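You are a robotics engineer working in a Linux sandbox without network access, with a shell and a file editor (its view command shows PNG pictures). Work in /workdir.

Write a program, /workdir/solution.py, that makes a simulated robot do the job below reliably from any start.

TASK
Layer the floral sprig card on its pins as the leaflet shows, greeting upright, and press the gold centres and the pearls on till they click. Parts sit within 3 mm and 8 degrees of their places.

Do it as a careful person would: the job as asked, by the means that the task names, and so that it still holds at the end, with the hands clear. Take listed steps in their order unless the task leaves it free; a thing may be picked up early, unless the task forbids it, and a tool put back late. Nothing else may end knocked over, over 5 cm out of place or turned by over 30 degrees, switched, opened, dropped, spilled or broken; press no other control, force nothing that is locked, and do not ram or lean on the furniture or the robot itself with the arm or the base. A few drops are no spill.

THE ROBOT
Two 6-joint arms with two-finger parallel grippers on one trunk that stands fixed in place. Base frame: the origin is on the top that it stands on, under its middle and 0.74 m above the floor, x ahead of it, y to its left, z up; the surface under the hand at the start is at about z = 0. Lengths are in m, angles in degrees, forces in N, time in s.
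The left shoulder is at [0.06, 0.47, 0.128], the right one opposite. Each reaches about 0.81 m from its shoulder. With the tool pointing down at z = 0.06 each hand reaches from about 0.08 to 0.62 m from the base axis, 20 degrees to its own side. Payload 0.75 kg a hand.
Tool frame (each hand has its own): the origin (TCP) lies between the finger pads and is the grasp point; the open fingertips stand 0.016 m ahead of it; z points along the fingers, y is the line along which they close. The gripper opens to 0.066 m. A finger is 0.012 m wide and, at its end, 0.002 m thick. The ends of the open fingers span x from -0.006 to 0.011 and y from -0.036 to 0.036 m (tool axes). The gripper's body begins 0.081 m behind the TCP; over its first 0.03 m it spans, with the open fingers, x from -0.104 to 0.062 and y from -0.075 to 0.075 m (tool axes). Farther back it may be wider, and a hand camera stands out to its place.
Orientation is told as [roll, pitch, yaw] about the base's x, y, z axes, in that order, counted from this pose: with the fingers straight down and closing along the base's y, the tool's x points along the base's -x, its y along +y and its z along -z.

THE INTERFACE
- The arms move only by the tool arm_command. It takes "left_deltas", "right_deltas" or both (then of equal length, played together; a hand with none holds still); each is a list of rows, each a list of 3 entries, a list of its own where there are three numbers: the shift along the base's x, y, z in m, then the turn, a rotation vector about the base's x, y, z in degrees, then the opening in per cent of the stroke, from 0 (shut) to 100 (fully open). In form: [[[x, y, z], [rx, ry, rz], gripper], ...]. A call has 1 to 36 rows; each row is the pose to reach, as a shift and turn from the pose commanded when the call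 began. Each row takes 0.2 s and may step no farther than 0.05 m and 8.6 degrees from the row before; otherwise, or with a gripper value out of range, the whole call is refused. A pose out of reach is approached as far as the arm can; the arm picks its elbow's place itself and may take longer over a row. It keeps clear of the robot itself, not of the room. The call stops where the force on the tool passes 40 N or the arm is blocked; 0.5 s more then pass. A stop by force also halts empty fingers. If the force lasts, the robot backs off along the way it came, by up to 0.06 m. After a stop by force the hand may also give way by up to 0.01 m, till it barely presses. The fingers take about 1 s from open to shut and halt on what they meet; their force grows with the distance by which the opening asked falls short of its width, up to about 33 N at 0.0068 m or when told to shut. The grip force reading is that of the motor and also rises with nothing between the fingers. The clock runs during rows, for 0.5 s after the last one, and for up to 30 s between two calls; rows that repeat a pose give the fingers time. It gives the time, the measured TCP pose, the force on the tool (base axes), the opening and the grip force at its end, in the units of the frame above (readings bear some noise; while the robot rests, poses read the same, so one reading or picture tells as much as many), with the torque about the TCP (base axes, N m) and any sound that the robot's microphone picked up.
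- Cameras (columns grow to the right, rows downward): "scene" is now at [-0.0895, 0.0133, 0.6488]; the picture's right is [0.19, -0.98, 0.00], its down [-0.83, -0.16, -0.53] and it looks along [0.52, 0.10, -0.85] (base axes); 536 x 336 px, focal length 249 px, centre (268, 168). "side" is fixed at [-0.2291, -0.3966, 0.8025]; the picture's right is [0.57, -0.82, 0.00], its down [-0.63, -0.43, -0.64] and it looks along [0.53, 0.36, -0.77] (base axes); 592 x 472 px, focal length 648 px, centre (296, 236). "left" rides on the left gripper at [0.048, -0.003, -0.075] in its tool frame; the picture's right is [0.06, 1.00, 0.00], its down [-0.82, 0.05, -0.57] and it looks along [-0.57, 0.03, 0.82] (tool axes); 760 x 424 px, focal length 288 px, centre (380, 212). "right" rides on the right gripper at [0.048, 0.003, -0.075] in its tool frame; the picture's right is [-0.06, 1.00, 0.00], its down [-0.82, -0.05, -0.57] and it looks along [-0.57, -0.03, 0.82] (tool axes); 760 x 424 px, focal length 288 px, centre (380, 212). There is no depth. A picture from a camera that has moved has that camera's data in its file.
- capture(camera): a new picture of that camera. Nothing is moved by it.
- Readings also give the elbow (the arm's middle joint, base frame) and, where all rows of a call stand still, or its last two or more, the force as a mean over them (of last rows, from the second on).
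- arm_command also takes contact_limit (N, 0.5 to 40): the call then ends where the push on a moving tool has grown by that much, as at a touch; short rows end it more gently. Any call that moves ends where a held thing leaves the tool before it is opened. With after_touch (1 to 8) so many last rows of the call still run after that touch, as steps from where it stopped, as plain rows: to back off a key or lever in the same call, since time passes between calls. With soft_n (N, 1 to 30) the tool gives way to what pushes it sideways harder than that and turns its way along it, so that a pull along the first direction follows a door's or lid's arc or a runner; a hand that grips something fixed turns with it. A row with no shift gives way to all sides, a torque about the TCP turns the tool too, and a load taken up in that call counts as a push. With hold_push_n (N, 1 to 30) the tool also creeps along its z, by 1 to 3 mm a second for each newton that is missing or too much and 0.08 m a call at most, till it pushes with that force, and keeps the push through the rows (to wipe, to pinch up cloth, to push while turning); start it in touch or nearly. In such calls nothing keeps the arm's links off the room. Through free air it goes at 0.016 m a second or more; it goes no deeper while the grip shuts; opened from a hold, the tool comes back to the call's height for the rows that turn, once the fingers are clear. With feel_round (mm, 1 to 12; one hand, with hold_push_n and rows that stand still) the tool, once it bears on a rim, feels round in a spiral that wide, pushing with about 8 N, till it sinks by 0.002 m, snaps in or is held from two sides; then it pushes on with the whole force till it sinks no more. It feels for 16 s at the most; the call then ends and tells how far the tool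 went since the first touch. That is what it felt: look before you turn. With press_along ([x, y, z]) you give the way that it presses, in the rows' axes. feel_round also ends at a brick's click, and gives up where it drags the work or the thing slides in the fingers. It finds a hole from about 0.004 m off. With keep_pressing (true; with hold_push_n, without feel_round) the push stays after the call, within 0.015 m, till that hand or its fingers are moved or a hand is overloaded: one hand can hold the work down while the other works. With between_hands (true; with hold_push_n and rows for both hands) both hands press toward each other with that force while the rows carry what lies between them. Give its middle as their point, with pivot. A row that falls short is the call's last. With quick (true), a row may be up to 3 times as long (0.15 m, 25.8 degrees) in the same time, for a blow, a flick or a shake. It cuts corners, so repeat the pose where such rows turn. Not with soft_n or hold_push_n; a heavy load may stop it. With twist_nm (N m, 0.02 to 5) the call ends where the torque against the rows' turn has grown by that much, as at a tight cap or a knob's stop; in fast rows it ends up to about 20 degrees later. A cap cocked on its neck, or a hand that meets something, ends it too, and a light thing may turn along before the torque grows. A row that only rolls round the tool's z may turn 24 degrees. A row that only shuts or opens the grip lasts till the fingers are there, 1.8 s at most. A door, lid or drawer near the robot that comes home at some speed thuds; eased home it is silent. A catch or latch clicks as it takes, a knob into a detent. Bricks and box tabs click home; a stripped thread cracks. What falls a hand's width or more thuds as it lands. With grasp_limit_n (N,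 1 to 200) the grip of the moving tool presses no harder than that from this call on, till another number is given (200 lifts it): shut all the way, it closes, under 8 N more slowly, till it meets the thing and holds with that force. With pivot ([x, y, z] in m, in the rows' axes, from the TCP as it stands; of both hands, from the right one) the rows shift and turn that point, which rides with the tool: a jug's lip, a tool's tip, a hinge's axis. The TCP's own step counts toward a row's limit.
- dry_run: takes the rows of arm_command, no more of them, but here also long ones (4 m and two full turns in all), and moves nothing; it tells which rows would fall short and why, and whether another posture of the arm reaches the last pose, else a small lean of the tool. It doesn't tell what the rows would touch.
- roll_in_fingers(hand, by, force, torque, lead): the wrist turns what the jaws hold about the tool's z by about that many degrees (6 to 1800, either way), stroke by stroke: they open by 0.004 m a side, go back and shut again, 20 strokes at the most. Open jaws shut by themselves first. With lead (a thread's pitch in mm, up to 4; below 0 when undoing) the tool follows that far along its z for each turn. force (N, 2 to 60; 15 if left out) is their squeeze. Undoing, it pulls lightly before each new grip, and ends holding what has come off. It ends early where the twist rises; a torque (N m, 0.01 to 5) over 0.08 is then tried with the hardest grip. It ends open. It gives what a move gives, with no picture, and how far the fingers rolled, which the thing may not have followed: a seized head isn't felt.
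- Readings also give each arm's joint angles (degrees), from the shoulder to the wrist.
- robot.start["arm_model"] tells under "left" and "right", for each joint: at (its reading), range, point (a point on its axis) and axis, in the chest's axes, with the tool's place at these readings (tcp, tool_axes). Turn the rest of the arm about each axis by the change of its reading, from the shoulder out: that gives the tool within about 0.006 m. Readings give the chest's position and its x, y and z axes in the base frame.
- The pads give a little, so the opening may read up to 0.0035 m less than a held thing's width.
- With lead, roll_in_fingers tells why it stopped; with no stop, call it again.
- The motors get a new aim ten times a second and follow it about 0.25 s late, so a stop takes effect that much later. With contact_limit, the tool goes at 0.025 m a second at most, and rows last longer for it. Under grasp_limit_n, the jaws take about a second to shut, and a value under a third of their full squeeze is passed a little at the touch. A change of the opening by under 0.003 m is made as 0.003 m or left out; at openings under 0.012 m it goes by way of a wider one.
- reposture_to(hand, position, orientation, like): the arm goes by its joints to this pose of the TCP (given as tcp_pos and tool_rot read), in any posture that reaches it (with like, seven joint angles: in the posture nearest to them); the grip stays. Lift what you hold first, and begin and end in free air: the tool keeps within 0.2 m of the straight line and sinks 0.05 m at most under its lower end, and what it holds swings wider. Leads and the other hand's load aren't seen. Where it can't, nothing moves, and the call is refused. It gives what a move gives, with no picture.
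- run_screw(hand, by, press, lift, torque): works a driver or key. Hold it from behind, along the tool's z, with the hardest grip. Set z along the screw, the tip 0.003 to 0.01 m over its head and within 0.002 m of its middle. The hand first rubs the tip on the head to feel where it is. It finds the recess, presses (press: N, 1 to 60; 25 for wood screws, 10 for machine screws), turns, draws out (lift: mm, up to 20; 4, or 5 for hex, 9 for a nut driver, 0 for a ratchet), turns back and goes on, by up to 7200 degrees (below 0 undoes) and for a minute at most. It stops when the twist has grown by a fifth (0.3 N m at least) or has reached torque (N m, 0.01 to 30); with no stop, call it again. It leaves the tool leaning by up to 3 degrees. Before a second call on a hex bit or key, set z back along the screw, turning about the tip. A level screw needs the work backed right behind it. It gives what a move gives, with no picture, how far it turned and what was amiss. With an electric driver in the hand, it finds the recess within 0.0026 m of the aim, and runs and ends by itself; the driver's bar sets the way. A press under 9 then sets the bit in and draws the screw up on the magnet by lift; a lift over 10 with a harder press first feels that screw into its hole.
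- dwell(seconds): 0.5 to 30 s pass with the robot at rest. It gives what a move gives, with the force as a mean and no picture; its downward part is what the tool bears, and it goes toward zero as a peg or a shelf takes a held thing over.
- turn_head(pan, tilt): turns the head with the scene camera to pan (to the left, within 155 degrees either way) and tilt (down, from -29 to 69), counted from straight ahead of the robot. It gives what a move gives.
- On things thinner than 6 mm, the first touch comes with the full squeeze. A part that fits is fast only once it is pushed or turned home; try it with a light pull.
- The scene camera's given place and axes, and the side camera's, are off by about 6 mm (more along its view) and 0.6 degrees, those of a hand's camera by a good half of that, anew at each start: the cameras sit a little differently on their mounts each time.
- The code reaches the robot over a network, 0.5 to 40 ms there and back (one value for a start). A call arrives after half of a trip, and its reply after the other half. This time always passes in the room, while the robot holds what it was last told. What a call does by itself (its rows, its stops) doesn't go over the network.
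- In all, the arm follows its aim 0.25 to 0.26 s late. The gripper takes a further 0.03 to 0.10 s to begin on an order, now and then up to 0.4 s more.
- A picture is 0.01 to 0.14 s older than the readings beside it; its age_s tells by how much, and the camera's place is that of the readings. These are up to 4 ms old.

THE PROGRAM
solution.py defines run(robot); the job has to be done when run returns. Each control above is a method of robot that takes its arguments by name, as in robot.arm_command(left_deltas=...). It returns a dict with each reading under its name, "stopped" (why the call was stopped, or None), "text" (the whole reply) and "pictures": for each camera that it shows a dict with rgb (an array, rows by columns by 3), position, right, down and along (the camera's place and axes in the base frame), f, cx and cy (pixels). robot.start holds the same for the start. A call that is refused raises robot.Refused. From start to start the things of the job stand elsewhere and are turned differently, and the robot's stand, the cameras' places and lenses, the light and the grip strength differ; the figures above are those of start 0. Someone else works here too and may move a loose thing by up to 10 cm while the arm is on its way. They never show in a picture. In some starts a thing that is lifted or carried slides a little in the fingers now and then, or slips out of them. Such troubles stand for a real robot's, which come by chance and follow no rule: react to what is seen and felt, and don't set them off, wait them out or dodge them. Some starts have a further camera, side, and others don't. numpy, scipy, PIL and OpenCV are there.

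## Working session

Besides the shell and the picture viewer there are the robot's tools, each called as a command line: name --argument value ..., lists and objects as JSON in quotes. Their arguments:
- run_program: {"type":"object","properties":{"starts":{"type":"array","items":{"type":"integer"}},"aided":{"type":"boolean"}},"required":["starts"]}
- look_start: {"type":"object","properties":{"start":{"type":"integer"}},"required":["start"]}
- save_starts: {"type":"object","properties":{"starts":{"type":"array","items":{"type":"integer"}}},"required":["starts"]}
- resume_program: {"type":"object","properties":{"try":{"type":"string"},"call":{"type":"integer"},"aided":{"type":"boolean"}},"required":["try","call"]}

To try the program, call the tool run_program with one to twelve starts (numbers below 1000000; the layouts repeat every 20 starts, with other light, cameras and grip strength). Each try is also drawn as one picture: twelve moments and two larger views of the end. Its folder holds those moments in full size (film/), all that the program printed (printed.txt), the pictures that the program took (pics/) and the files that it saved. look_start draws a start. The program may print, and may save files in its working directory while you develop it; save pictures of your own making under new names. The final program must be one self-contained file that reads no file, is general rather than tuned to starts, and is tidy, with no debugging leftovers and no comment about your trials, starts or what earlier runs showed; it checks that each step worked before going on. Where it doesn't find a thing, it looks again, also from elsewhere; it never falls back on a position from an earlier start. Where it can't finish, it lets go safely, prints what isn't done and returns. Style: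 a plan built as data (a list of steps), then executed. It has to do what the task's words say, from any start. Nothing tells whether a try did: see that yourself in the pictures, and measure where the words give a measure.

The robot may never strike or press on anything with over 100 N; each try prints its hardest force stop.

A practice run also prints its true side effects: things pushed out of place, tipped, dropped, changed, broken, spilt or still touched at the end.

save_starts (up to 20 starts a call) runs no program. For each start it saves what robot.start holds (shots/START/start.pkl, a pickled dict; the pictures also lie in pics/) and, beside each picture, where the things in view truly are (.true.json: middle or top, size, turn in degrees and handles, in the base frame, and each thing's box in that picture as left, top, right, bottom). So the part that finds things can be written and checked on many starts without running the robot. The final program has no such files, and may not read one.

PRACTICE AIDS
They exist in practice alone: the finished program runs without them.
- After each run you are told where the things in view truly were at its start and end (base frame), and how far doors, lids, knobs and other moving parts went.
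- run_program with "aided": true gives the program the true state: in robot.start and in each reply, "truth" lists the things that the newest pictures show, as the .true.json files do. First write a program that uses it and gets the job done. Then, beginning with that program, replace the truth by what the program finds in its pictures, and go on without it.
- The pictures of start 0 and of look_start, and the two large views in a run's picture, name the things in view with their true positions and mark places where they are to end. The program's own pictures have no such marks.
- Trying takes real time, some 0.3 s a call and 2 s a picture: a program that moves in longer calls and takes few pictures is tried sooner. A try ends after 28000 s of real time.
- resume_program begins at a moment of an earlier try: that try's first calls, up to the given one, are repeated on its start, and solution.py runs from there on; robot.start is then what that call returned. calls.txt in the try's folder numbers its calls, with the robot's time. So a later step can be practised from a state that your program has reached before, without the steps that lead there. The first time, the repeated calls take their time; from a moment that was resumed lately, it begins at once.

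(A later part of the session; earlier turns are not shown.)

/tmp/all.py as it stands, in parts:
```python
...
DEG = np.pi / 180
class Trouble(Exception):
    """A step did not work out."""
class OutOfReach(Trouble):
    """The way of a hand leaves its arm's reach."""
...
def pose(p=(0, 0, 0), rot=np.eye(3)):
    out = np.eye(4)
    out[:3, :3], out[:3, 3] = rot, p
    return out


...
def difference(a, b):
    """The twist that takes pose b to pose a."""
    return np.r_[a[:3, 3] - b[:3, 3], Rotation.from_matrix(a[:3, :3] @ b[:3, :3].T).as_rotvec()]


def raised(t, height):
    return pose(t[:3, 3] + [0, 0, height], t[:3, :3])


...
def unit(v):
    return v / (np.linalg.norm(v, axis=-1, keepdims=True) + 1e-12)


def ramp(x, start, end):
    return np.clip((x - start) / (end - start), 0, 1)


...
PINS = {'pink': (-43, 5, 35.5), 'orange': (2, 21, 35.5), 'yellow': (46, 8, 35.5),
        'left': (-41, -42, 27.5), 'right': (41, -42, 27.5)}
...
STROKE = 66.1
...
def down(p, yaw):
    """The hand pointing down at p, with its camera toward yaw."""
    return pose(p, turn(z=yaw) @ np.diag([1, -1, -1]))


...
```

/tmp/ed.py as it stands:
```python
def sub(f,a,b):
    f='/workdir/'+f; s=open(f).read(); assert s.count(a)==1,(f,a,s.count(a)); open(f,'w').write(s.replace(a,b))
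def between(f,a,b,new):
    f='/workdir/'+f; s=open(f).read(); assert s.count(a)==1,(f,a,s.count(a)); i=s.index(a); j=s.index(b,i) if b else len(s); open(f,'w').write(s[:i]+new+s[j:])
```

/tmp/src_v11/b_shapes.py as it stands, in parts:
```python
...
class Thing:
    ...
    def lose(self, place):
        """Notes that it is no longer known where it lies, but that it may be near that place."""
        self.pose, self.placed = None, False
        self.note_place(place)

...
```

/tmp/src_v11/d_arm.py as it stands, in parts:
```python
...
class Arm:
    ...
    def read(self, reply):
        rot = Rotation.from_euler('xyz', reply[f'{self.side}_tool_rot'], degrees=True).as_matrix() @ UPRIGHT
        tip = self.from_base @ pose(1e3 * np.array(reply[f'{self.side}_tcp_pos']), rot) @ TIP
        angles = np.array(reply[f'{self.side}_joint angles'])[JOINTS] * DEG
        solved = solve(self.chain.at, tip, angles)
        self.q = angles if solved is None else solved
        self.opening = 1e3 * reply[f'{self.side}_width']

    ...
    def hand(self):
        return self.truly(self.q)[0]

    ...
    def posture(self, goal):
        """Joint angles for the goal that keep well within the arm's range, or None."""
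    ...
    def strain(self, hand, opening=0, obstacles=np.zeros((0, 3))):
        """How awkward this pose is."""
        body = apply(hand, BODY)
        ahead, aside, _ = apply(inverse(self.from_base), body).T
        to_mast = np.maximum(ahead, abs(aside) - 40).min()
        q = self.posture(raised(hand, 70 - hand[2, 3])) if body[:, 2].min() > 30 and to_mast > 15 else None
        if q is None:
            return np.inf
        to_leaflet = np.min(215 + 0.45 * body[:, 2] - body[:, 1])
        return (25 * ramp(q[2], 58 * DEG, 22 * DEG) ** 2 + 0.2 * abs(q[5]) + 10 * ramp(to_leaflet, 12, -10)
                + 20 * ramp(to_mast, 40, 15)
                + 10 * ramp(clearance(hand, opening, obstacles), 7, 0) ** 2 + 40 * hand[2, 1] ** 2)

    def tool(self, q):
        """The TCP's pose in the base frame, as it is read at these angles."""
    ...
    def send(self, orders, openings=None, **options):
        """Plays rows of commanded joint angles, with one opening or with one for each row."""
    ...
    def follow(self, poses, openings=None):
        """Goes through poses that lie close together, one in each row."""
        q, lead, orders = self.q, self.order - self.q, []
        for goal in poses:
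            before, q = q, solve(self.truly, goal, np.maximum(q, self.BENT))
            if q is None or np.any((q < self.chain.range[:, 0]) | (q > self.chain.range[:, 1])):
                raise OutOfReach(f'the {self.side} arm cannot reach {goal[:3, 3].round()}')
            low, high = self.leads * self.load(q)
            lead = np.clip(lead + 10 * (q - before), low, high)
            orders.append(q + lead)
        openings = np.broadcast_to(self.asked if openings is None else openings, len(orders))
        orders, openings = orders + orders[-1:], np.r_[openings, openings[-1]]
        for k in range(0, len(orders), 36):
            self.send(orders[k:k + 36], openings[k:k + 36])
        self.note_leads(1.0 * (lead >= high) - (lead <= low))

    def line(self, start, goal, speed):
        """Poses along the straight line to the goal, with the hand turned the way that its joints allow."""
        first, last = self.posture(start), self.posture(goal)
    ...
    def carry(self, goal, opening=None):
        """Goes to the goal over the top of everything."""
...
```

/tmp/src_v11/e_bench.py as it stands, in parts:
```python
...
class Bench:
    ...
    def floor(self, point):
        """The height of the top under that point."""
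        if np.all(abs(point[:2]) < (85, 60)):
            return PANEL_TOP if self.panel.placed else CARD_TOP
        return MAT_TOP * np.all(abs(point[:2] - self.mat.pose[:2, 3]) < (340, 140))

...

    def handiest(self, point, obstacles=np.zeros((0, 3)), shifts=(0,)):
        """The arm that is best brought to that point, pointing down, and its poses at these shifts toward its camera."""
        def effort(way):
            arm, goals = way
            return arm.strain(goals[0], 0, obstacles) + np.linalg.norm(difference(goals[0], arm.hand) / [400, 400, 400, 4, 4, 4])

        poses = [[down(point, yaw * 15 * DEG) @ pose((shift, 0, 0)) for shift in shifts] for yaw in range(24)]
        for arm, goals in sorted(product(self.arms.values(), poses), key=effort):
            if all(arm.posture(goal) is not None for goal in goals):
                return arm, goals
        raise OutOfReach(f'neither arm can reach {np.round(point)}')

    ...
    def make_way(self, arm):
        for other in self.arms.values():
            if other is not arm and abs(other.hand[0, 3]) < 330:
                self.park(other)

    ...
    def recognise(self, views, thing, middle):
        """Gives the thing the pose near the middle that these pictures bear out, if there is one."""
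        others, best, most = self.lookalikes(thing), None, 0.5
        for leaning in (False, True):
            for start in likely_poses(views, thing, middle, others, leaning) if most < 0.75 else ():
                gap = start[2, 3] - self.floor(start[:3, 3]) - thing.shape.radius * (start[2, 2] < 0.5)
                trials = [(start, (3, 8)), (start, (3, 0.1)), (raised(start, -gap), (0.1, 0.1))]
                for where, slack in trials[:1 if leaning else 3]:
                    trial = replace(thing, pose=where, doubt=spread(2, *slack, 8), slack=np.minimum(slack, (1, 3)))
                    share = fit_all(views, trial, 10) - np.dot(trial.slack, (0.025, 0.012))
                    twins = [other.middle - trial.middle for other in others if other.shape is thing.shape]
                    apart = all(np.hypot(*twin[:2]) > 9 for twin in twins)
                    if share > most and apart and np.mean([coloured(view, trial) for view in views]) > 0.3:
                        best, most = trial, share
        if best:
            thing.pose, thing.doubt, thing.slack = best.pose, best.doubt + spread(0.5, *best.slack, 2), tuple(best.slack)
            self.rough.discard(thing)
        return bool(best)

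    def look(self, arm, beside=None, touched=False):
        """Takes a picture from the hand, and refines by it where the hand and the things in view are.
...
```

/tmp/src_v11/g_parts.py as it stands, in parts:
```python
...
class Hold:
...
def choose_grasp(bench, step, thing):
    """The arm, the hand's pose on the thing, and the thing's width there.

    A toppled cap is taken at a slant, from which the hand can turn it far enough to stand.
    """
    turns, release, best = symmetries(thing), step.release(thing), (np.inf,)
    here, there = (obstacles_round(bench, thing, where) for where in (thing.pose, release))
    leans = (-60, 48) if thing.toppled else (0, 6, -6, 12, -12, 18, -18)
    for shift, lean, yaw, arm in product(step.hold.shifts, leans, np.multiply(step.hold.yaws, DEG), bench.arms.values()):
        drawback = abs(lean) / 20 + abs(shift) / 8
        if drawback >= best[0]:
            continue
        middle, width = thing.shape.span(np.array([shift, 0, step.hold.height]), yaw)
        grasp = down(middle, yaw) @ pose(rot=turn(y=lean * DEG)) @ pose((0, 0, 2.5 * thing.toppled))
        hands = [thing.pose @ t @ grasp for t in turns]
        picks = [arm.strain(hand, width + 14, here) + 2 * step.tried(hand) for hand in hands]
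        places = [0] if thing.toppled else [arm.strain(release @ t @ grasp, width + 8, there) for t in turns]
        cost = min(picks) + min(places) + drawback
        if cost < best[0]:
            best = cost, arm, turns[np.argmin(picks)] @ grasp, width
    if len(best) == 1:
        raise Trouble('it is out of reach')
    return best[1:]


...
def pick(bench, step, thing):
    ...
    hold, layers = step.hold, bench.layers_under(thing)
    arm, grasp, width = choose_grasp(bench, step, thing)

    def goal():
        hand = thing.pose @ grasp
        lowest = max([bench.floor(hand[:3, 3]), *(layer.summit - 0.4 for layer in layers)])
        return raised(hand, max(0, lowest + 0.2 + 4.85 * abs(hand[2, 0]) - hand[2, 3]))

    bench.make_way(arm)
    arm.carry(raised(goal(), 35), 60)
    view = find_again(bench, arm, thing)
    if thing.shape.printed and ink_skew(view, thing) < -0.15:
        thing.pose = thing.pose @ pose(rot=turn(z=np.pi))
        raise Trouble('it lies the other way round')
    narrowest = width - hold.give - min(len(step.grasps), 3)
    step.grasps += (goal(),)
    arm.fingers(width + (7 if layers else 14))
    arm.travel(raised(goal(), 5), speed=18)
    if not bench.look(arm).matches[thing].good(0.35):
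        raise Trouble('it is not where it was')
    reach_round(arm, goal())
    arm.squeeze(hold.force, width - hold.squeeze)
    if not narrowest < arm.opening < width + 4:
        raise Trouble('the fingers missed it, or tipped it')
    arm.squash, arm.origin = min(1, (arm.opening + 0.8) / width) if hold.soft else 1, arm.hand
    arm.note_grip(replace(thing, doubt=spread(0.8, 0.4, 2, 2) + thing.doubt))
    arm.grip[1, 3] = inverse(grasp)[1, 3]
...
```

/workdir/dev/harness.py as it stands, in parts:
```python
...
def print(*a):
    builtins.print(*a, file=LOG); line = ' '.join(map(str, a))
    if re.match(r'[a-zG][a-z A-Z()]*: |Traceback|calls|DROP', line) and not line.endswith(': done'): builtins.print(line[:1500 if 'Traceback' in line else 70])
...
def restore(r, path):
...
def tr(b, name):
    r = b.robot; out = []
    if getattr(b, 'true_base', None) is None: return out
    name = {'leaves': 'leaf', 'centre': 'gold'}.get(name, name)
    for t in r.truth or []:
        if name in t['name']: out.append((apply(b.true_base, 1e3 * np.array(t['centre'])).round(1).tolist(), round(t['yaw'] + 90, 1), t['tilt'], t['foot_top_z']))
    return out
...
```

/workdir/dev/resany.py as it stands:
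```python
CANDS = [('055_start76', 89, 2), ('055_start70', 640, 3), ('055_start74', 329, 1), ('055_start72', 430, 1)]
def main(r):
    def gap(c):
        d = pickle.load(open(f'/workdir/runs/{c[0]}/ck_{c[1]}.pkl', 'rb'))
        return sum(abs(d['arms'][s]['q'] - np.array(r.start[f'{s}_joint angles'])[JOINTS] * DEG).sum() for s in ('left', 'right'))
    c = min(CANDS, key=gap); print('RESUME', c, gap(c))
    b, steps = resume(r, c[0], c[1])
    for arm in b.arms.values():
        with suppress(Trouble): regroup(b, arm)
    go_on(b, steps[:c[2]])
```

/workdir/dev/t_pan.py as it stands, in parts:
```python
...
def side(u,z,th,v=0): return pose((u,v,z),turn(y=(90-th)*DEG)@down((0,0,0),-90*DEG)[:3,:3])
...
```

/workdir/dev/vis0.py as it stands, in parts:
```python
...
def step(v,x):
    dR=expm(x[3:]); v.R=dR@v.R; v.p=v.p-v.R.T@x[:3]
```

```bash
cd /workdir; cat > /tmp/e3.py <<'E'
exec(open('/tmp/ed.py').read())
sub('src/d_arm.py','''            self.send(orders[k:k + 36], openings[k:k + 36])
''','''            self.send(orders[k:k + 36], openings[k:k + 36])
        if np.linalg.norm((self.hand - poses[-1])[:3, 3]) > 25:
            self.adrift = True
            raise Trouble(f'the {self.side} arm is held up')
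''')
between('src/d_arm.py','        q = self.posture(raised(hand, 70 - hand[2, 3]))','        return (25 * ramp','''        to_leaflet = np.min(215 + 0.45 * body[:, 2] - body[:, 1])
        clear = body[:, 2].min() > 30 and to_mast > 15 and to_leaflet > -12
        q = self.posture(raised(hand, 70 - hand[2, 3])) if clear else None
        if q is None:
            return np.inf
''')
between('src/e_bench.py','    def handiest(','        poses = [[down','''    def handiest(self, point, obstacles=np.zeros((0, 3)), shifts=(0,)):
        """The arm that is best brought to that point, pointing down, and its poses at these shifts toward its camera.

        Away from the card, the camera should look back at it.
        """
        def effort(way):
            arm, (goal, *_) = way
            averted = ramp(np.hypot(*point[:2]), 70, 150) * (1 - unit(np.array(point[:2])) @ goal[:2, 0])
            return averted + arm.strain(goal, 0, obstacles) + np.linalg.norm(difference(goal, arm.hand) / [400, 400, 400, 4, 4, 4])

''')
sub('src/e_bench.py','''np.dot(trial.slack, (0.025, 0.012))
''','''np.dot(trial.slack, (0.025, 0.012)) - 0.12 * trial.toppled
''')
sub('src/g_parts.py','''    if len(best) == 1:
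        raise''','''    if len(best) == 1:
        thing.lose(thing.pose[:3, 3])
        raise''')
sub('src/g_parts.py','''    narrowest = width - hold.give - min(len(step.grasps), 3)
    step.grasps += (goal(),)
''','')
sub('src/g_parts.py','''    bench.make_way(arm)
    arm.carry(raised(goal(), 35), 60)
''','''    narrowest = width - hold.give - min(len(step.grasps), 3)
    step.grasps += (goal(),)
    bench.make_way(arm)
    arm.carry(raised(goal(), 35), 60)
''')
E
python3 /tmp/e3.py; sed -i "s/^CANDS = .*/CANDS = [('061_start307', 662, 1)]/" dev/resany.py; dev/build.sh resany.py; python3 dev/lint.py; grep -n "def toppled" -A2 src/b_shapes.py; sed -n '/    def strain/,/    def tool/p' src/d_arm.py
cat > /tmp/vp.py <<'E'
exec(open('/workdir/dev/lib.py').read())
exec(open('/workdir/dev/harness.py').read().split("def restore")[1].split("def tr(")[0].join(['def restore','']))
for run in ['061_start307','061_start305','061_start308','061_start300']:
    ck=sorted(glob.glob(f'/workdir/runs/{run}/ck_*'),key=lambda f:int(f.split('_')[-1][:-4]))[10]
    b,d=restore(None,ck); print(run)
    for y in (185,150,100,40,-40,-80):
        row=[]
        for x in (-330,-250,-170,-90,0,90,170,250,330):
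            for sh in ((35,-30),(90,30)):
                try:
                    a,g=b.handiest((x,y,80),shifts=sh); row.append(f"{a.side[0]}{'*' if sh[0]>50 else ' '}{np.degrees(np.arctan2(g[0][1,0],g[0][0,0])):5.0f} s{min(99,max(a.strain(k) for k in g)):4.1f}"); break
                except OutOfReach: pass
            else: row.append('    none     ')
        print(f'{y:4}',' | '.join(row))
E
time python3 /tmp/vp.py
```

```text
undefined self in top
unused globals set()
unused attrs set()
unknown attrs set()
lines 2016 long []
186:    def toppled(self):
187-        return self.pose[2, 2] < 0.5
188-
    def strain(self, hand, opening=0, obstacles=np.zeros((0, 3))):
        """How awkward this pose is."""
        body = apply(hand, BODY)
        ahead, aside, _ = apply(inverse(self.from_base), body).T
        to_mast = np.maximum(ahead, abs(aside) - 40).min()
        to_leaflet = np.min(215 + 0.45 * body[:, 2] - body[:, 1])
        clear = body[:, 2].min() > 30 and to_mast > 15 and to_leaflet > -12
        q = self.posture(raised(hand, 70 - hand[2, 3])) if clear else None
        if q is None:
            return np.inf
        return (25 * ramp(q[2], 58 * DEG, 22 * DEG) ** 2 + 0.2 * abs(q[5]) + 10 * ramp(to_leaflet, 12, -10)
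                + 20 * ramp(to_mast, 40, 15)
                + 10 * ramp(clearance(hand, opening, obstacles), 7, 0) ** 2 + 40 * hand[2, 1] ** 2)

    def tool(self, q):
061_start307
 185 l   180 s 0.3 | l   165 s 0.3 | l   150 s 0.3 | l   135 s 0.3 | l*  180 s 4.8 | r    30 s14.2 | r    30 s 0.3 | r    15 s 0.3 | r    15 s 0.3
 150 l   180 s 0.3 | l   180 s 0.2 | l   165 s 0.3 | l   150 s 0.3 | l   150 s10.5 | r    30 s 2.5 | r    15 s 0.2 | r    15 s 0.3 | r     0 s 0.2
 100 l   180 s 0.3 | l   180 s 0.2 | l   165 s 0.2 | l   165 s 0.2 | l   165 s 1.7 | r    15 s 0.2 | r    15 s 0.2 | r     0 s 0.2 | r     0 s 0.2
  40 l  -165 s 0.2 | l  -165 s 0.1 | l   180 s 0.2 | l  -150 s 0.0 | l  -150 s 0.0 | r   -30 s 0.0 | r     0 s 0.1 | r   -15 s 0.1 | r   -15 s 0.2
 -40 l  -150 s 0.1 | l  -150 s 0.0 | l  -150 s 0.0 | l  -150 s 0.0 | r   -30 s 5.5 | r   -30 s 0.0 | r   -30 s 0.0 | r   -30 s 0.0 | r   -30 s 0.1
 -80 l  -150 s 0.1 | l  -150 s 0.0 | l  -150 s 0.0 | l  -150 s 0.0 | r   -15 s 2.2 | r   -30 s 0.0 | r   -30 s 0.0 | r   -30 s 0.0 | r   -30 s 0.0
061_start305
 185 l   180 s 0.3 | l   165 s 0.3 | l   150 s 0.3 | l*  180 s 5.0 |     none      | r    30 s14.3 | r    30 s 0.3 | r    15 s 0.3 | r    15 s 0.3
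 150 l   180 s 0.3 | l   180 s 0.2 | l   165 s 0.2 | l   165 s10.6 |     none      | r    15 s 4.0 | r    15 s 0.3 | r    15 s 0.3 | r     0 s 0.3
 100 l  -165 s 0.2 | l   180 s 0.2 | l   165 s 0.2 | l   165 s 0.4 | r*  -45 s 1.6 | r    15 s 0.2 | r    15 s 0.3 | r     0 s 0.2 | r     0 s 0.3
  40 l  -165 s 0.2 | l  -165 s 0.1 | l   180 s 0.2 | l  -150 s 0.0 | r   -60 s11.8 | r   -30 s 0.0 | r     0 s 0.2 | r   -15 s 0.2 | r   -15 s 0.2
 -40 l  -150 s 0.1 | l  -150 s 0.0 | l  -150 s 0.0 | l  -150 s 0.0 | r   -30 s 0.2 | r   -30 s 0.0 | r   -30 s 0.0 | r   -30 s 0.1 | r   -30 s 0.1
 -80 l  -150 s 0.1 | l  -150 s 0.0 | l  -150 s 0.0 | l  -150 s 0.0 | r   -30 s 0.0 | r   -30 s 0.0 | r   -30 s 0.0 | r   -30 s 0.0 | r   -30 s 0.1
061_start308
 185 l   180 s 0.2 | l   165 s 0.2 | l   150 s 0.3 | l   135 s 0.3 | r    45 s 1.4 | r    45 s 0.3 | r    30 s 0.3 | r    15 s 0.3 | r    15 s 0.3
 150 l   180 s 0.2 | l   165 s 0.2 | l   165 s 0.2 | l   150 s 0.2 | r    75 s 0.4 | r    45 s 0.3 | r    30 s 0.3 | r    15 s 0.2 | r    15 s 0.3
 100 l   180 s 0.2 | l   180 s 0.1 | l   165 s 0.2 | l   165 s 0.1 | r    15 s 0.1 | r    30 s 0.2 | r    15 s 0.2 | r    15 s 0.2 | r     0 s 0.2
  40 l  -165 s 0.1 | l  -165 s 0.1 | l   180 s 0.1 | l  -165 s 0.0 | r   -15 s 0.0 | r   -15 s 0.0 | r     0 s 0.1 | r     0 s 0.1 | r     0 s 0.2
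 -40 l  -165 s 0.0 | l  -165 s 0.0 | l  -165 s 0.0 | l  -165 s 0.0 | r     0 s 0.0 | r   -15 s 0.0 | r   -15 s 0.0 | r   -15 s 0.0 | r   -15 s 0.0
 -80 l  -165 s 0.0 | l  -165 s 0.1 | l  -165 s 0.1 | r    60 s99.0 | l    30 s99.0 | r   -15 s15.6 | r   -15 s 0.0 | r   -15 s 0.0 | r   -15 s 0.0
061_start300
 185 l   180 s 0.2 | l   165 s 0.2 | l   150 s 0.3 | l   135 s 0.3 | r    45 s14.4 | r    45 s 0.3 | r    30 s 0.3 | r    15 s 0.3 | r    15 s 0.3
 150 l   180 s 0.2 | l   165 s 0.2 | l   165 s 0.2 | l   150 s 0.2 | r    30 s 6.8 | r    45 s 0.3 | r    30 s 0.3 | r    15 s 0.3 | r    15 s 0.3
 100 l   180 s 0.2 | l   180 s 0.2 | l   165 s 0.2 | l   165 s 0.2 | r     0 s 2.5 | r    15 s 0.2 | r    15 s 0.2 | r     0 s 0.2 | r     0 s 0.2
  40 l  -165 s 0.1 | l  -165 s 0.1 | l   180 s 0.1 | l  -165 s 0.0 | r   -15 s 0.0 | r   -15 s 0.0 | r     0 s 0.1 | r     0 s 0.2 | r   -15 s 0.2
 -40 l  -165 s 0.1 | l  -165 s 0.0 | l  -165 s 0.0 | l  -165 s 0.0 | r   -15 s 0.0 | r   -15 s 0.0 | r   -15 s 0.0 | r   -15 s 0.0 | r   -15 s 0.1
 -80 l  -165 s 0.0 | l  -165 s 0.0 | l  -165 s 0.0 | l  -165 s 0.0 | r     0 s 0.0 | r   -15 s 0.0 | r   -15 s 0.0 | r   -15 s 0.0 | r   -15 s 0.0
real	1m8.842s
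user	1m8.967s
sys	0m0.048s
```

```bash
cd /workdir; cat > /tmp/e4.py <<'E'
exec(open('/tmp/ed.py').read())
between('src/e_bench.py','    def handiest(','    @staticmethod\n    def park','''    def handiest(self, point, obstacles=np.zeros((0, 3)), choices=((0,),)):
        """The arm that is best brought to that point, pointing down, and its hand's poses there.

        Each choice is a set of shifts toward the hand's camera. Away from the card, the camera should look back at it.
        """
        best = (np.inf,)
        for shifts, yaw, arm in product(choices, np.arange(24) * 15 * DEG, self.arms.values()):
            goals = [down(point, yaw) @ pose((shift, 0, 0)) for shift in shifts]
            averted = ramp(np.hypot(*point[:2]), 70, 150) * (1 - np.cos(yaw - np.arctan2(point[1], point[0])))
            cost = averted + shifts[0] / 25 + np.linalg.norm(difference(goals[0], arm.hand) / [400, 400, 400, 4, 4, 4])
            if cost < best[0] and all(arm.posture(goal) is not None for goal in goals):
                cost += max(arm.strain(goal, 0, obstacles) for goal in goals)
                best = (cost, arm, goals) if cost < best[0] else best
        if len(best) == 1:
            raise OutOfReach(f'neither arm can reach {np.round(point)}')
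        return best[1:]

''')
between('src/e_bench.py','        for shifts in ((35, -30), (90, 30)):','    def recognise(','''        try:
            arm, goals = self.handiest((*place, 75 + 0.7 * thing.shape.radius), choices=((35, -30), (85, 20), (135, 70)))
        except OutOfReach:
            return False
        self.make_way(arm)
        views = []
        for goal in goals:
            arm.carry(goal, STROKE)
            views.append(self.look(arm))
        return self.recognise(views, thing, np.array([*place, self.floor(np.array(place))]))

''')
E
python3 /tmp/e4.py; dev/build.sh resany.py; python3 dev/lint.py
cat > /tmp/vp.py <<'E'
exec(open('/workdir/dev/lib.py').read())
exec(open('/workdir/dev/harness.py').read().split("def restore")[1].split("def tr(")[0].join(['def restore','']))
for run,h in [('061_start307',80),('061_start305',80),('061_start305',114),('061_start308',80)]:
    ck=sorted(glob.glob(f'/workdir/runs/{run}/ck_*'),key=lambda f:int(f.split('_')[-1][:-4]))[10]
    b,d=restore(None,ck); print(run,h)
    for y in (185,150,100,0,-80):
        row=[]
        for x in (-330,-170,-90,0,90,170,330):
            try:
                a,g=b.handiest((x,y,h),choices=((35, -30), (85, 20), (135, 70))); row.append(f"{a.side[0]}{np.hypot(*(g[0][:2,3]-(x,y))):4.0f}{np.degrees(np.arctan2(g[0][1,0],g[0][0,0])):5.0f} s{min(99,max(a.strain(k) for k in g)):4.1f}")
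            except OutOfReach: row.append('      none      ')
        print(f'{y:4}',' | '.join(row))
    print([ (lambda r:(r[0].side, round(r[0].strain(r[1][0]),1)))(b.handiest((x,y,z+7))) for x,y,z in PINS.values()])
E
time python3 /tmp/vp.py
```

```text
undefined self in top
unused globals set()
unused attrs set()
unknown attrs set()
lines 2015 long []
061_start307 80
 185 l  35  180 s 0.3 | l  35  150 s 0.3 | l  35  135 s 0.3 | l 135  180 s 0.2 | r  85  -30 s 1.3 | r  35   30 s 0.3 | r  35   15 s 0.3
 150 l  35  180 s 0.3 | l  35  165 s 0.3 | l  35  150 s 0.3 | l  85 -165 s 0.6 | r  35   45 s 1.0 | r  35   15 s 0.2 | r  35    0 s 0.2
 100 l  35  180 s 0.3 | l  35  165 s 0.2 | l  35  165 s 0.2 | l  35  135 s 0.3 | r  35   15 s 0.2 | r  35   15 s 0.2 | r  35    0 s 0.2
   0 l  35 -165 s 0.2 | l  35 -165 s 0.1 | l  35 -150 s 0.0 | l  35 -150 s 0.0 | r  35  -30 s 0.0 | r  35  -15 s 0.1 | r  35  -15 s 0.1
 -80 l  35 -150 s 0.1 | l  35 -150 s 0.0 | l  35 -150 s 0.0 | r  35  -75 s 0.3 | r  35  -30 s 0.0 | r  35  -30 s 0.0 | r  35  -30 s 0.0
[('left', 0.0), ('left', 0.0), ('right', 0.0), ('left', 0.0), ('right', 0.0)]
061_start305 80
 185 l  35  180 s 0.3 | l  35  150 s 0.3 | l 135  180 s 0.2 | r 135  -45 s 6.3 | r 135    0 s 0.2 | r  35   30 s 0.3 | r  35   15 s 0.3
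 150 l  35  180 s 0.3 | l  35  165 s 0.2 | l  85 -165 s 0.3 | r 135  -45 s 0.4 | r  35   45 s 1.0 | r  35   15 s 0.3 | r  35    0 s 0.3
 100 l  35 -165 s 0.2 | l  35  165 s 0.2 | l  35  150 s 0.3 | r 135  -45 s 0.0 | r  35   15 s 0.2 | r  35   15 s 0.3 | r  35    0 s 0.3
   0 l  35 -165 s 0.2 | l  35 -165 s 0.1 | l  35 -150 s 0.0 | r  35 -105 s 0.3 | r  35  -30 s 0.0 | r  35  -15 s 0.1 | r  35  -15 s 0.2
 -80 l  35 -150 s 0.1 | l  35 -150 s 0.0 | l  35 -150 s 0.0 | r  35  -30 s 0.0 | r  35  -30 s 0.0 | r  35  -30 s 0.0 | r  35  -30 s 0.1
[('left', 0.0), ('right', 0.1), ('right', 0.0), ('left', 0.0), ('right', 0.0)]
061_start305 114
 185 l  35  180 s 0.3 | l  35  150 s 0.3 | l 135  180 s 0.2 | r 135  -45 s 6.3 | r 135    0 s 0.2 | r  35   30 s 0.3 | r  35   15 s 0.3
 150 l  35  180 s 0.3 | l  35  165 s 0.2 | l  85 -165 s 0.3 | r 135  -30 s 0.5 | r  35   45 s 1.0 | r  35   15 s 0.3 | r  35    0 s 0.3
 100 l  35 -165 s 0.2 | l  35  165 s 0.2 | l  35  150 s 0.3 | r 135  -45 s 0.0 | r  35   15 s 0.2 | r  35   15 s 0.3 | r  35    0 s 0.3
   0 l  35 -165 s 0.2 | l  35 -165 s 0.1 | l  35 -150 s 0.0 | r  35 -105 s 0.3 | r  35  -30 s 0.0 | r  35  -15 s 0.1 | r  35  -15 s 0.2
 -80 l  35 -150 s 0.1 | l  35 -150 s 0.0 | l  35 -150 s 0.0 | r  35  -30 s 0.0 | r  35  -30 s 0.0 | r  35  -30 s 0.0 | r  35  -30 s 0.1
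[('left', 0.0), ('right', 0.1), ('right', 0.0), ('left', 0.0), ('right', 0.0)]
061_start308 80
 185 l  35  180 s 0.2 | l  35  150 s 0.3 | l  35  135 s 0.3 | r  35   60 s 0.7 | r  35   45 s 0.3 | r  35   30 s 0.3 | r  35   15 s 0.3
 150 l  35  180 s 0.2 | l  35  165 s 0.2 | l  35  150 s 0.2 | r  35   75 s 0.4 | r  35   45 s 0.3 | r  35   30 s 0.3 | r  35   15 s 0.3
 100 l  35  180 s 0.2 | l  35  165 s 0.2 | l  35  165 s 0.1 | r  35   15 s 0.1 | r  35   30 s 0.2 | r  35   15 s 0.2 | r  35    0 s 0.2
   0 l  35 -165 s 0.1 | l  35 -165 s 0.0 | l  35 -165 s 0.0 | r  35  -15 s 0.0 | r  35  -15 s 0.0 | r  35  -15 s 0.0 | r  35  -15 s 0.1
 -80 l  35 -165 s 0.0 | l  35 -165 s 0.1 | l 135 -165 s 0.1 | r 135   90 s 0.4 | r  85  105 s 0.4 | r  35  -15 s 0.0 | r  35  -15 s 0.0
[('right', 0.0), ('right', 0.0), ('right', 0.0), ('right', 0.0), ('right', 0.0)]
real	0m42.449s
user	0m42.545s
sys	0m0.055s
```

resume_program --try "061_start307" --call 662

```text
start 307: the program ran to its end; ended at 939 s after 51 calls; force stops 0; side effects: none; picture: runs/062_start307/film.png
truly, at the start (base frame, m): inked panel middle [0.248, 0.27, 0.024], turned -90.0 degrees; sprig stem middle [0.375, 0.273, 0.023], turned -90.0 degrees; leaf pair middle [0.393, -0.255, 0.022], turned -90.0 degrees; large pink blossom middle [0.305, -0.177, 0.026], turned -90.0 degrees; small pink blossom middle [0.217, -0.106, 0.025], turned -90.0 degrees; leaf pair middle [0.305, -0.255, 0.022], turned -90.0 degrees; large orange blossom middle [0.217, -0.177, 0.026], turned -90.0 degrees; small orange blossom middle [0.393, -0.106, 0.025], turned -90.0 degrees; leaf pair middle [0.217, -0.255, 0.022], turned -90.0 degrees; large yellow blossom middle [0.393, -0.177, 0.026], turned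 -90.0 degrees; small yellow blossom middle [0.305, -0.106, 0.025], turned -90.0 degrees; greeting banner middle [0.416, 0.04, 0.025], turned -90.0 degrees; gold flower centre middle [0.426, 0.154, 0.016], turned -171.0 degrees; gold flower centre middle [0.376, 0.005, 0.016], turned 119.0 degrees; gold flower centre middle [0.398, -0.04, 0.016], turned -2.0 degrees; white pearl middle [0.428, -0.089, 0.015], turned 160.0 degrees
truly, at the end (base frame, m): inked panel middle [0.257, 0.039, 0.015], turned -90.0 degrees; sprig stem middle [0.258, 0.04, 0.018], turned -90.0 degrees; leaf pair middle [0.262, 0.082, 0.02], turned 18.0 degrees; large pink blossom middle [0.262, 0.081, 0.026], turned -90.0 degrees; small pink blossom middle [0.262, 0.083, 0.029], turned 90.0 degrees; leaf pair middle [0.278, 0.038, 0.02], turned -7.0 degrees; large orange blossom middle [0.279, 0.036, 0.026], turned -72.0 degrees; small orange blossom middle [0.279, 0.037, 0.029], turned -36.0 degrees; leaf pair middle [0.265, -0.007, 0.02], turned 155.0 degrees; large yellow blossom middle [0.264, -0.008, 0.026], turned -126.0 degrees; small yellow blossom middle [0.265, -0.007, 0.029], turned -90.0 degrees; greeting banner middle [0.215, 0.04, 0.019], turned -90.0 degrees; gold flower centre middle [0.262, 0.082, 0.036], turned 138.0 degrees; gold flower centre middle [0.265, -0.007, 0.036], turned 90.0 degrees; gold flower centre middle [0.278, 0.037, 0.036], turned 64.0 degrees; white pearl middle [0.215, 0.08, 0.027], turned -177.0 degrees
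calls 713 pics 13 real 106 cpu 13
```

```bash
cd /workdir; grep -n "pearl" runs/061_start307/log.txt | cut -c1-400 | head -20; cat runs/062_start307/log.txt | cut -c1-170 | head -24; for d in runs/061_*; do echo $d; grep '^map' $d/log.txt | grep -o "'centre 1.*" | cut -c1-250; done
```

```text
9:   examine pearl 1 True 34 72 moved [1.2 0.5 0. ] to [ -2.5 162.8   9. ] [ 0.   0.  -2.9]
10:   examine pearl 2 False 0 0 moved [0. 0. 0.] to [ 13.3 161.3   9. ] [ 0.   0.  -2.9]
21:   examine pearl 2 True 60 70 moved [-0.4  1.2  0. ] to [129.  170.7   9. ] [ 0.   0.  -2.9]
22:map {'card': [0.0, 0.0], 'mat': [1.0, 50.0], 'panel': [-230.0, -8.0], 'banner': [-1.0, 157.0], 'large pink': [215.0, 44.0], 'large orange': [215.0, -43.0], 'large yellow': [216.0, 135.0], 'small pink': [145.0, -41.0], 'small orange': [145.0, 135.0], 'small yellow': [145.0, 47.0], 'leaves 1': [295.0, -43.0], 'leaves 2': [295.0, 46.0], 'leaves 3': [296.0, 133.0], 'stem': [-229.0, 137.0], 'centre 
62:   examine pearl 1 False 0 0 moved [0. 0. 0.] to [ -2.5 162.8   9. ] [ 0.   0.  -2.9]
186:   examine pearl 2 True 71 72 moved [-0.9  0.4  0. ] to [128.1 171.1   9. ] [-0.   0.  -2.9]
353:   examine pearl 1 False 0 0 moved [0. 0. 0.] to [ -2.5 162.8   9. ] [ 0.   0.  -2.9]
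356:   examine pearl 1 False 0 0 moved [0. 0. 0.] to [ -2.5 162.8   9. ] [ 0.   0.  -2.9]
361:   examine pearl 1 False 0 0 moved [0. 0. 0.] to [ -2.5 162.8   9. ] [ 0.   0.  -2.9]
381:   examine pearl 1 True 36 70 moved [-6.6 -4.2 -0. ] to [ -9.1 158.6   9. ] [-0.  -0.  -5.7]
405: grasp pearl 2 right at [129.5 171.    9. ] yaw -43 lean 12 width 11.8
407:   examine pearl 2 True 70 70 moved [-0. -0. -0.] to [129.4 171.    9. ] [ 0.   0.  -2.9]
432:PLACED pearl 2 [0.3 0.1 1.2] -2.8 truth []
433:pearl (left pin): done
435: grasp pearl 1 left at [ -9.1 158.6   9. ] yaw -146 lean 6 width 11.8
436:   examine pearl 1 False 0 0 moved [0. 0. 0.] to [ -9.1 158.6   9. ] [-0.  -0.  -5.7]
438:   examine pearl 1 False 0 0 moved [0. 0. 0.] to [ -9.1 158.6   9. ] [-0.  -0.  -5.7]
439:pearl (right pin): it is not where it was
446:   locate pearl 1 [ -9. 159.] False truth [] cpu 6
450:   locate pearl 1 [164. 180.] True [161.9 174.1  17.5] up [0.32 0.95 0.  ] yaw 71 (1.0, 0.1) truth [] cpu 5
RESUME ('061_start307', 662, 1) 0.015558986900454312
  TROUBLE truth []
CHECKPOINT 662 step 16 clock 859.4
CHECKPOINT 662 step 16 clock 859.4
CHECKPOINT 662 step 16 clock 859.4
  look 0 call 665 l at [-92. 136.  79.] innov [-0.15 -0.12  0.09] hits 451 / 583
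  look 1 call 667 l at [-27. 152.  80.] innov [ 0.69 -0.64 -0.22] hits 509 / 776
   locate pearl 1 [ -9. 159.] False truth [] cpu 6
  look 2 call 669 l at [ -9. 134. 130.] innov [-0.29  0.43  0.01] hits 84 / 88
  look 3 call 673 r at [194. 198.  83.] innov [1.47 1.07 3.26] hits 940 / 1378
  look 4 call 675 r at [133. 161.  77.] innov [-1.17 -1.03 -1.9 ] hits 854 / 1297
   locate pearl 1 [161. 180.] True [162.4 179.8   7.8] up [ 0.07 -0.03  1.  ] yaw 9 (1, 3) truth [] cpu 3
 grasp pearl 1 right at [162.4 179.8   7.8] yaw 49 lean 0 width 11.8
  look 5 call 677 r at [161. 180.  46.] innov [-0.8  -0.39 -1.05] hits 821 / 1283
   examine pearl 1 True 68 68 moved [-0. -0.  0.] to [162.3 179.7   8.2] [-0.   0.7  7.5]
  look 6 call 680 r at [163. 182.  18.] innov [ 0.44  0.74 -0.29] hits 256 / 342
  settle True xy [1.7 0.5] z [-6.3 -0.2] rot [0.6 0.2 0.3] F [ 3. -3.  2.]
  squeezed (20, 5.300000000000001) opening 11.0 pinch 15.5
  settle True xy [0.  1.8 1.4] z [8.  5.9 1.1] rot [-0.5 -0.5  0. ] F [-4.  4. -4.]
  look 7 call 687 r at [162. 180.  39.] innov [ 0.06 -0.15 -0.14] hits 393 / 768 grip [ 1.02 -0.15  2.96] is [162.75 181.08  35.67] [0.4 0.8 7.5] 33 34
  look 8 call 689 r at [ 41. -42.  39.] innov [ 0.17  0.37 -0.03] hits 656 / 735 grip [ 1.07 -0.13  2.94] is [ 41.12 -41.28  35.96] [ 0.4 -0.1 40. ] 33 34
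  settle True xy [1.1 2.1 0.1] z [-4.   1.6 -0.6] rot [ 0.1  0.4 -0.1] F [-6.  2. -4.]
  look 9 call 692 r at [ 40. -43.  35.] innov [-0.11 -0.05 -0.14] hits 617 / 694 grip [ 1.13 -0.12  2.92] is [ 39.9  -41.57  32.5 ] [ 0.1 -0.4 40.1] 33 34
  settle True xy [0.1] z [-0.5] rot [-0.1  0.8 -0.1] F [-6.  2. -4.]
runs/061_start300
'centre 1': [0.0, 103.0], 'centre 2': [104.0, 179.0], 'centre 3': [87.0, 147.0], 'pearl 1': [-133.0, 173.0], 'pearl 2': [95.0, 102.0]} rough ['centre 1', 'leaves 2', 'panel', 'centre 3', 'large pink', 'leaves 3', 'centre 2', 'pearl 2', 'banner', 'lea
runs/061_start301
'centre 1': [-172.0, 177.0], 'centre 2': [-1.0, 102.0], 'centre 3': [-51.0, 102.0], 'pearl 1': [49.0, 103.0], 'pearl 2': [62.0, 180.0]} rough ['centre 1', 'leaves 2', 'panel', 'large pink', 'leaves 3', 'centre 3', 'stem', 'centre 2', 'pearl 2', 'bann
runs/061_start302
'centre 1': [-1.0, 102.0], 'centre 2': [-178.0, 170.0], 'centre 3': [-143.0, 170.0], 'pearl 1': [-67.0, 177.0], 'pearl 2': [-6.0, 163.0]} rough ['centre 1', 'leaves 2', 'panel', 'large pink', 'leaves 3', 'centre 3', 'centre 2', 'pearl 2', 'banner', '
runs/061_start303
'centre 1': [-124.0, 159.0], 'centre 2': [-99.0, 102.0], 'centre 3': [80.0, 156.0], 'pearl 1': [112.0, 166.0], 'pearl 2': None} rough ['centre 1', 'leaves 2', 'panel', 'large pink', 'leaves 3', 'centre 3', 'centre 2', 'banner', 'leaves 1', 'pearl 1',
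runs/061_start304
'centre 1': [-142.0, 165.0], 'centre 2': [-109.0, 154.0], 'centre 3': [143.0, 180.0], 'pearl 1': [28.0, 101.0], 'pearl 2': [101.0, 138.0]} rough ['centre 1', 'leaves 2', 'panel', 'centre 3', 'large pink', 'leaves 3', 'centre 2', 'pearl 2', 'banner', 
runs/061_start305
'centre 1': [-1.0, 103.0], 'centre 2': [-112.0, 168.0], 'centre 3': [-51.0, 103.0], 'pearl 1': [44.0, 139.0], 'pearl 2': [97.0, 164.0]} rough ['centre 1', 'leaves 2', 'panel', 'large pink', 'leaves 3', 'centre 3', 'centre 2', 'pearl 2', 'banner', 'le
runs/061_start306
'centre 1': [-190.0, 177.0], 'centre 2': [-100.0, 102.0], 'centre 3': [90.0, 143.0], 'pearl 1': [-70.0, 159.0], 'pearl 2': [79.0, 171.0]} rough ['centre 1', 'leaves 2', 'panel', 'centre 3', 'large pink', 'leaves 3', 'centre 2', 'pearl 2', 'banner', '
runs/061_start307
'centre 1': [35.0, 118.0], 'centre 2': [-112.0, 168.0], 'centre 3': [80.0, 140.0], 'pearl 1': [-2.0, 163.0], 'pearl 2': [129.0, 171.0]} rough ['leaves 2', 'panel', 'large pink', 'leaves 3', 'centre 2', 'pearl 2', 'banner', 'leaves 1', 'pearl 1', 'lar
runs/061_start308
'centre 1': [-86.0, 156.0], 'centre 2': [-99.0, 102.0], 'centre 3': [87.0, 168.0], 'pearl 1': [136.0, 180.0], 'pearl 2': [38.0, 178.0]} rough ['centre 1', 'leaves 2', 'panel', 'centre 3', 'large pink', 'leaves 3', 'centre 2', 'pearl 2', 'banner', 'le
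runs/061_start309
'centre 1': [-104.0, 168.0], 'centre 2': [-50.0, 102.0], 'centre 3': [82.0, 160.0], 'pearl 1': [49.0, 103.0], 'pearl 2': [14.0, 163.0]} rough ['centre 1', 'leaves 2', 'panel', 'large pink', 'leaves 3', 'centre 3', 'centre 2', 'pearl 2', 'banner', 'le
runs/061_start310
'centre 1': [-51.0, 102.0], 'centre 2': [36.0, 96.0], 'centre 3': [100.0, 134.0], 'pearl 1': [-95.0, 153.0], 'pearl 2': [29.0, 137.0]} rough ['centre 1', 'leaves 2', 'panel', 'centre 3', 'large pink', 'leaves 3', 'centre 2', 'pearl 2', 'banner', 'lea
runs/061_start313
'centre 1': [-1.0, 102.0], 'centre 2': [-101.0, 102.0], 'centre 3': [77.0, 159.0], 'pearl 1': [70.0, 123.0], 'pearl 2': None} rough ['centre 1', 'leaves 2', 'panel', 'large pink', 'leaves 3', 'centre 3', 'stem', 'centre 2', 'banner', 'leaves 1', 'lar
```

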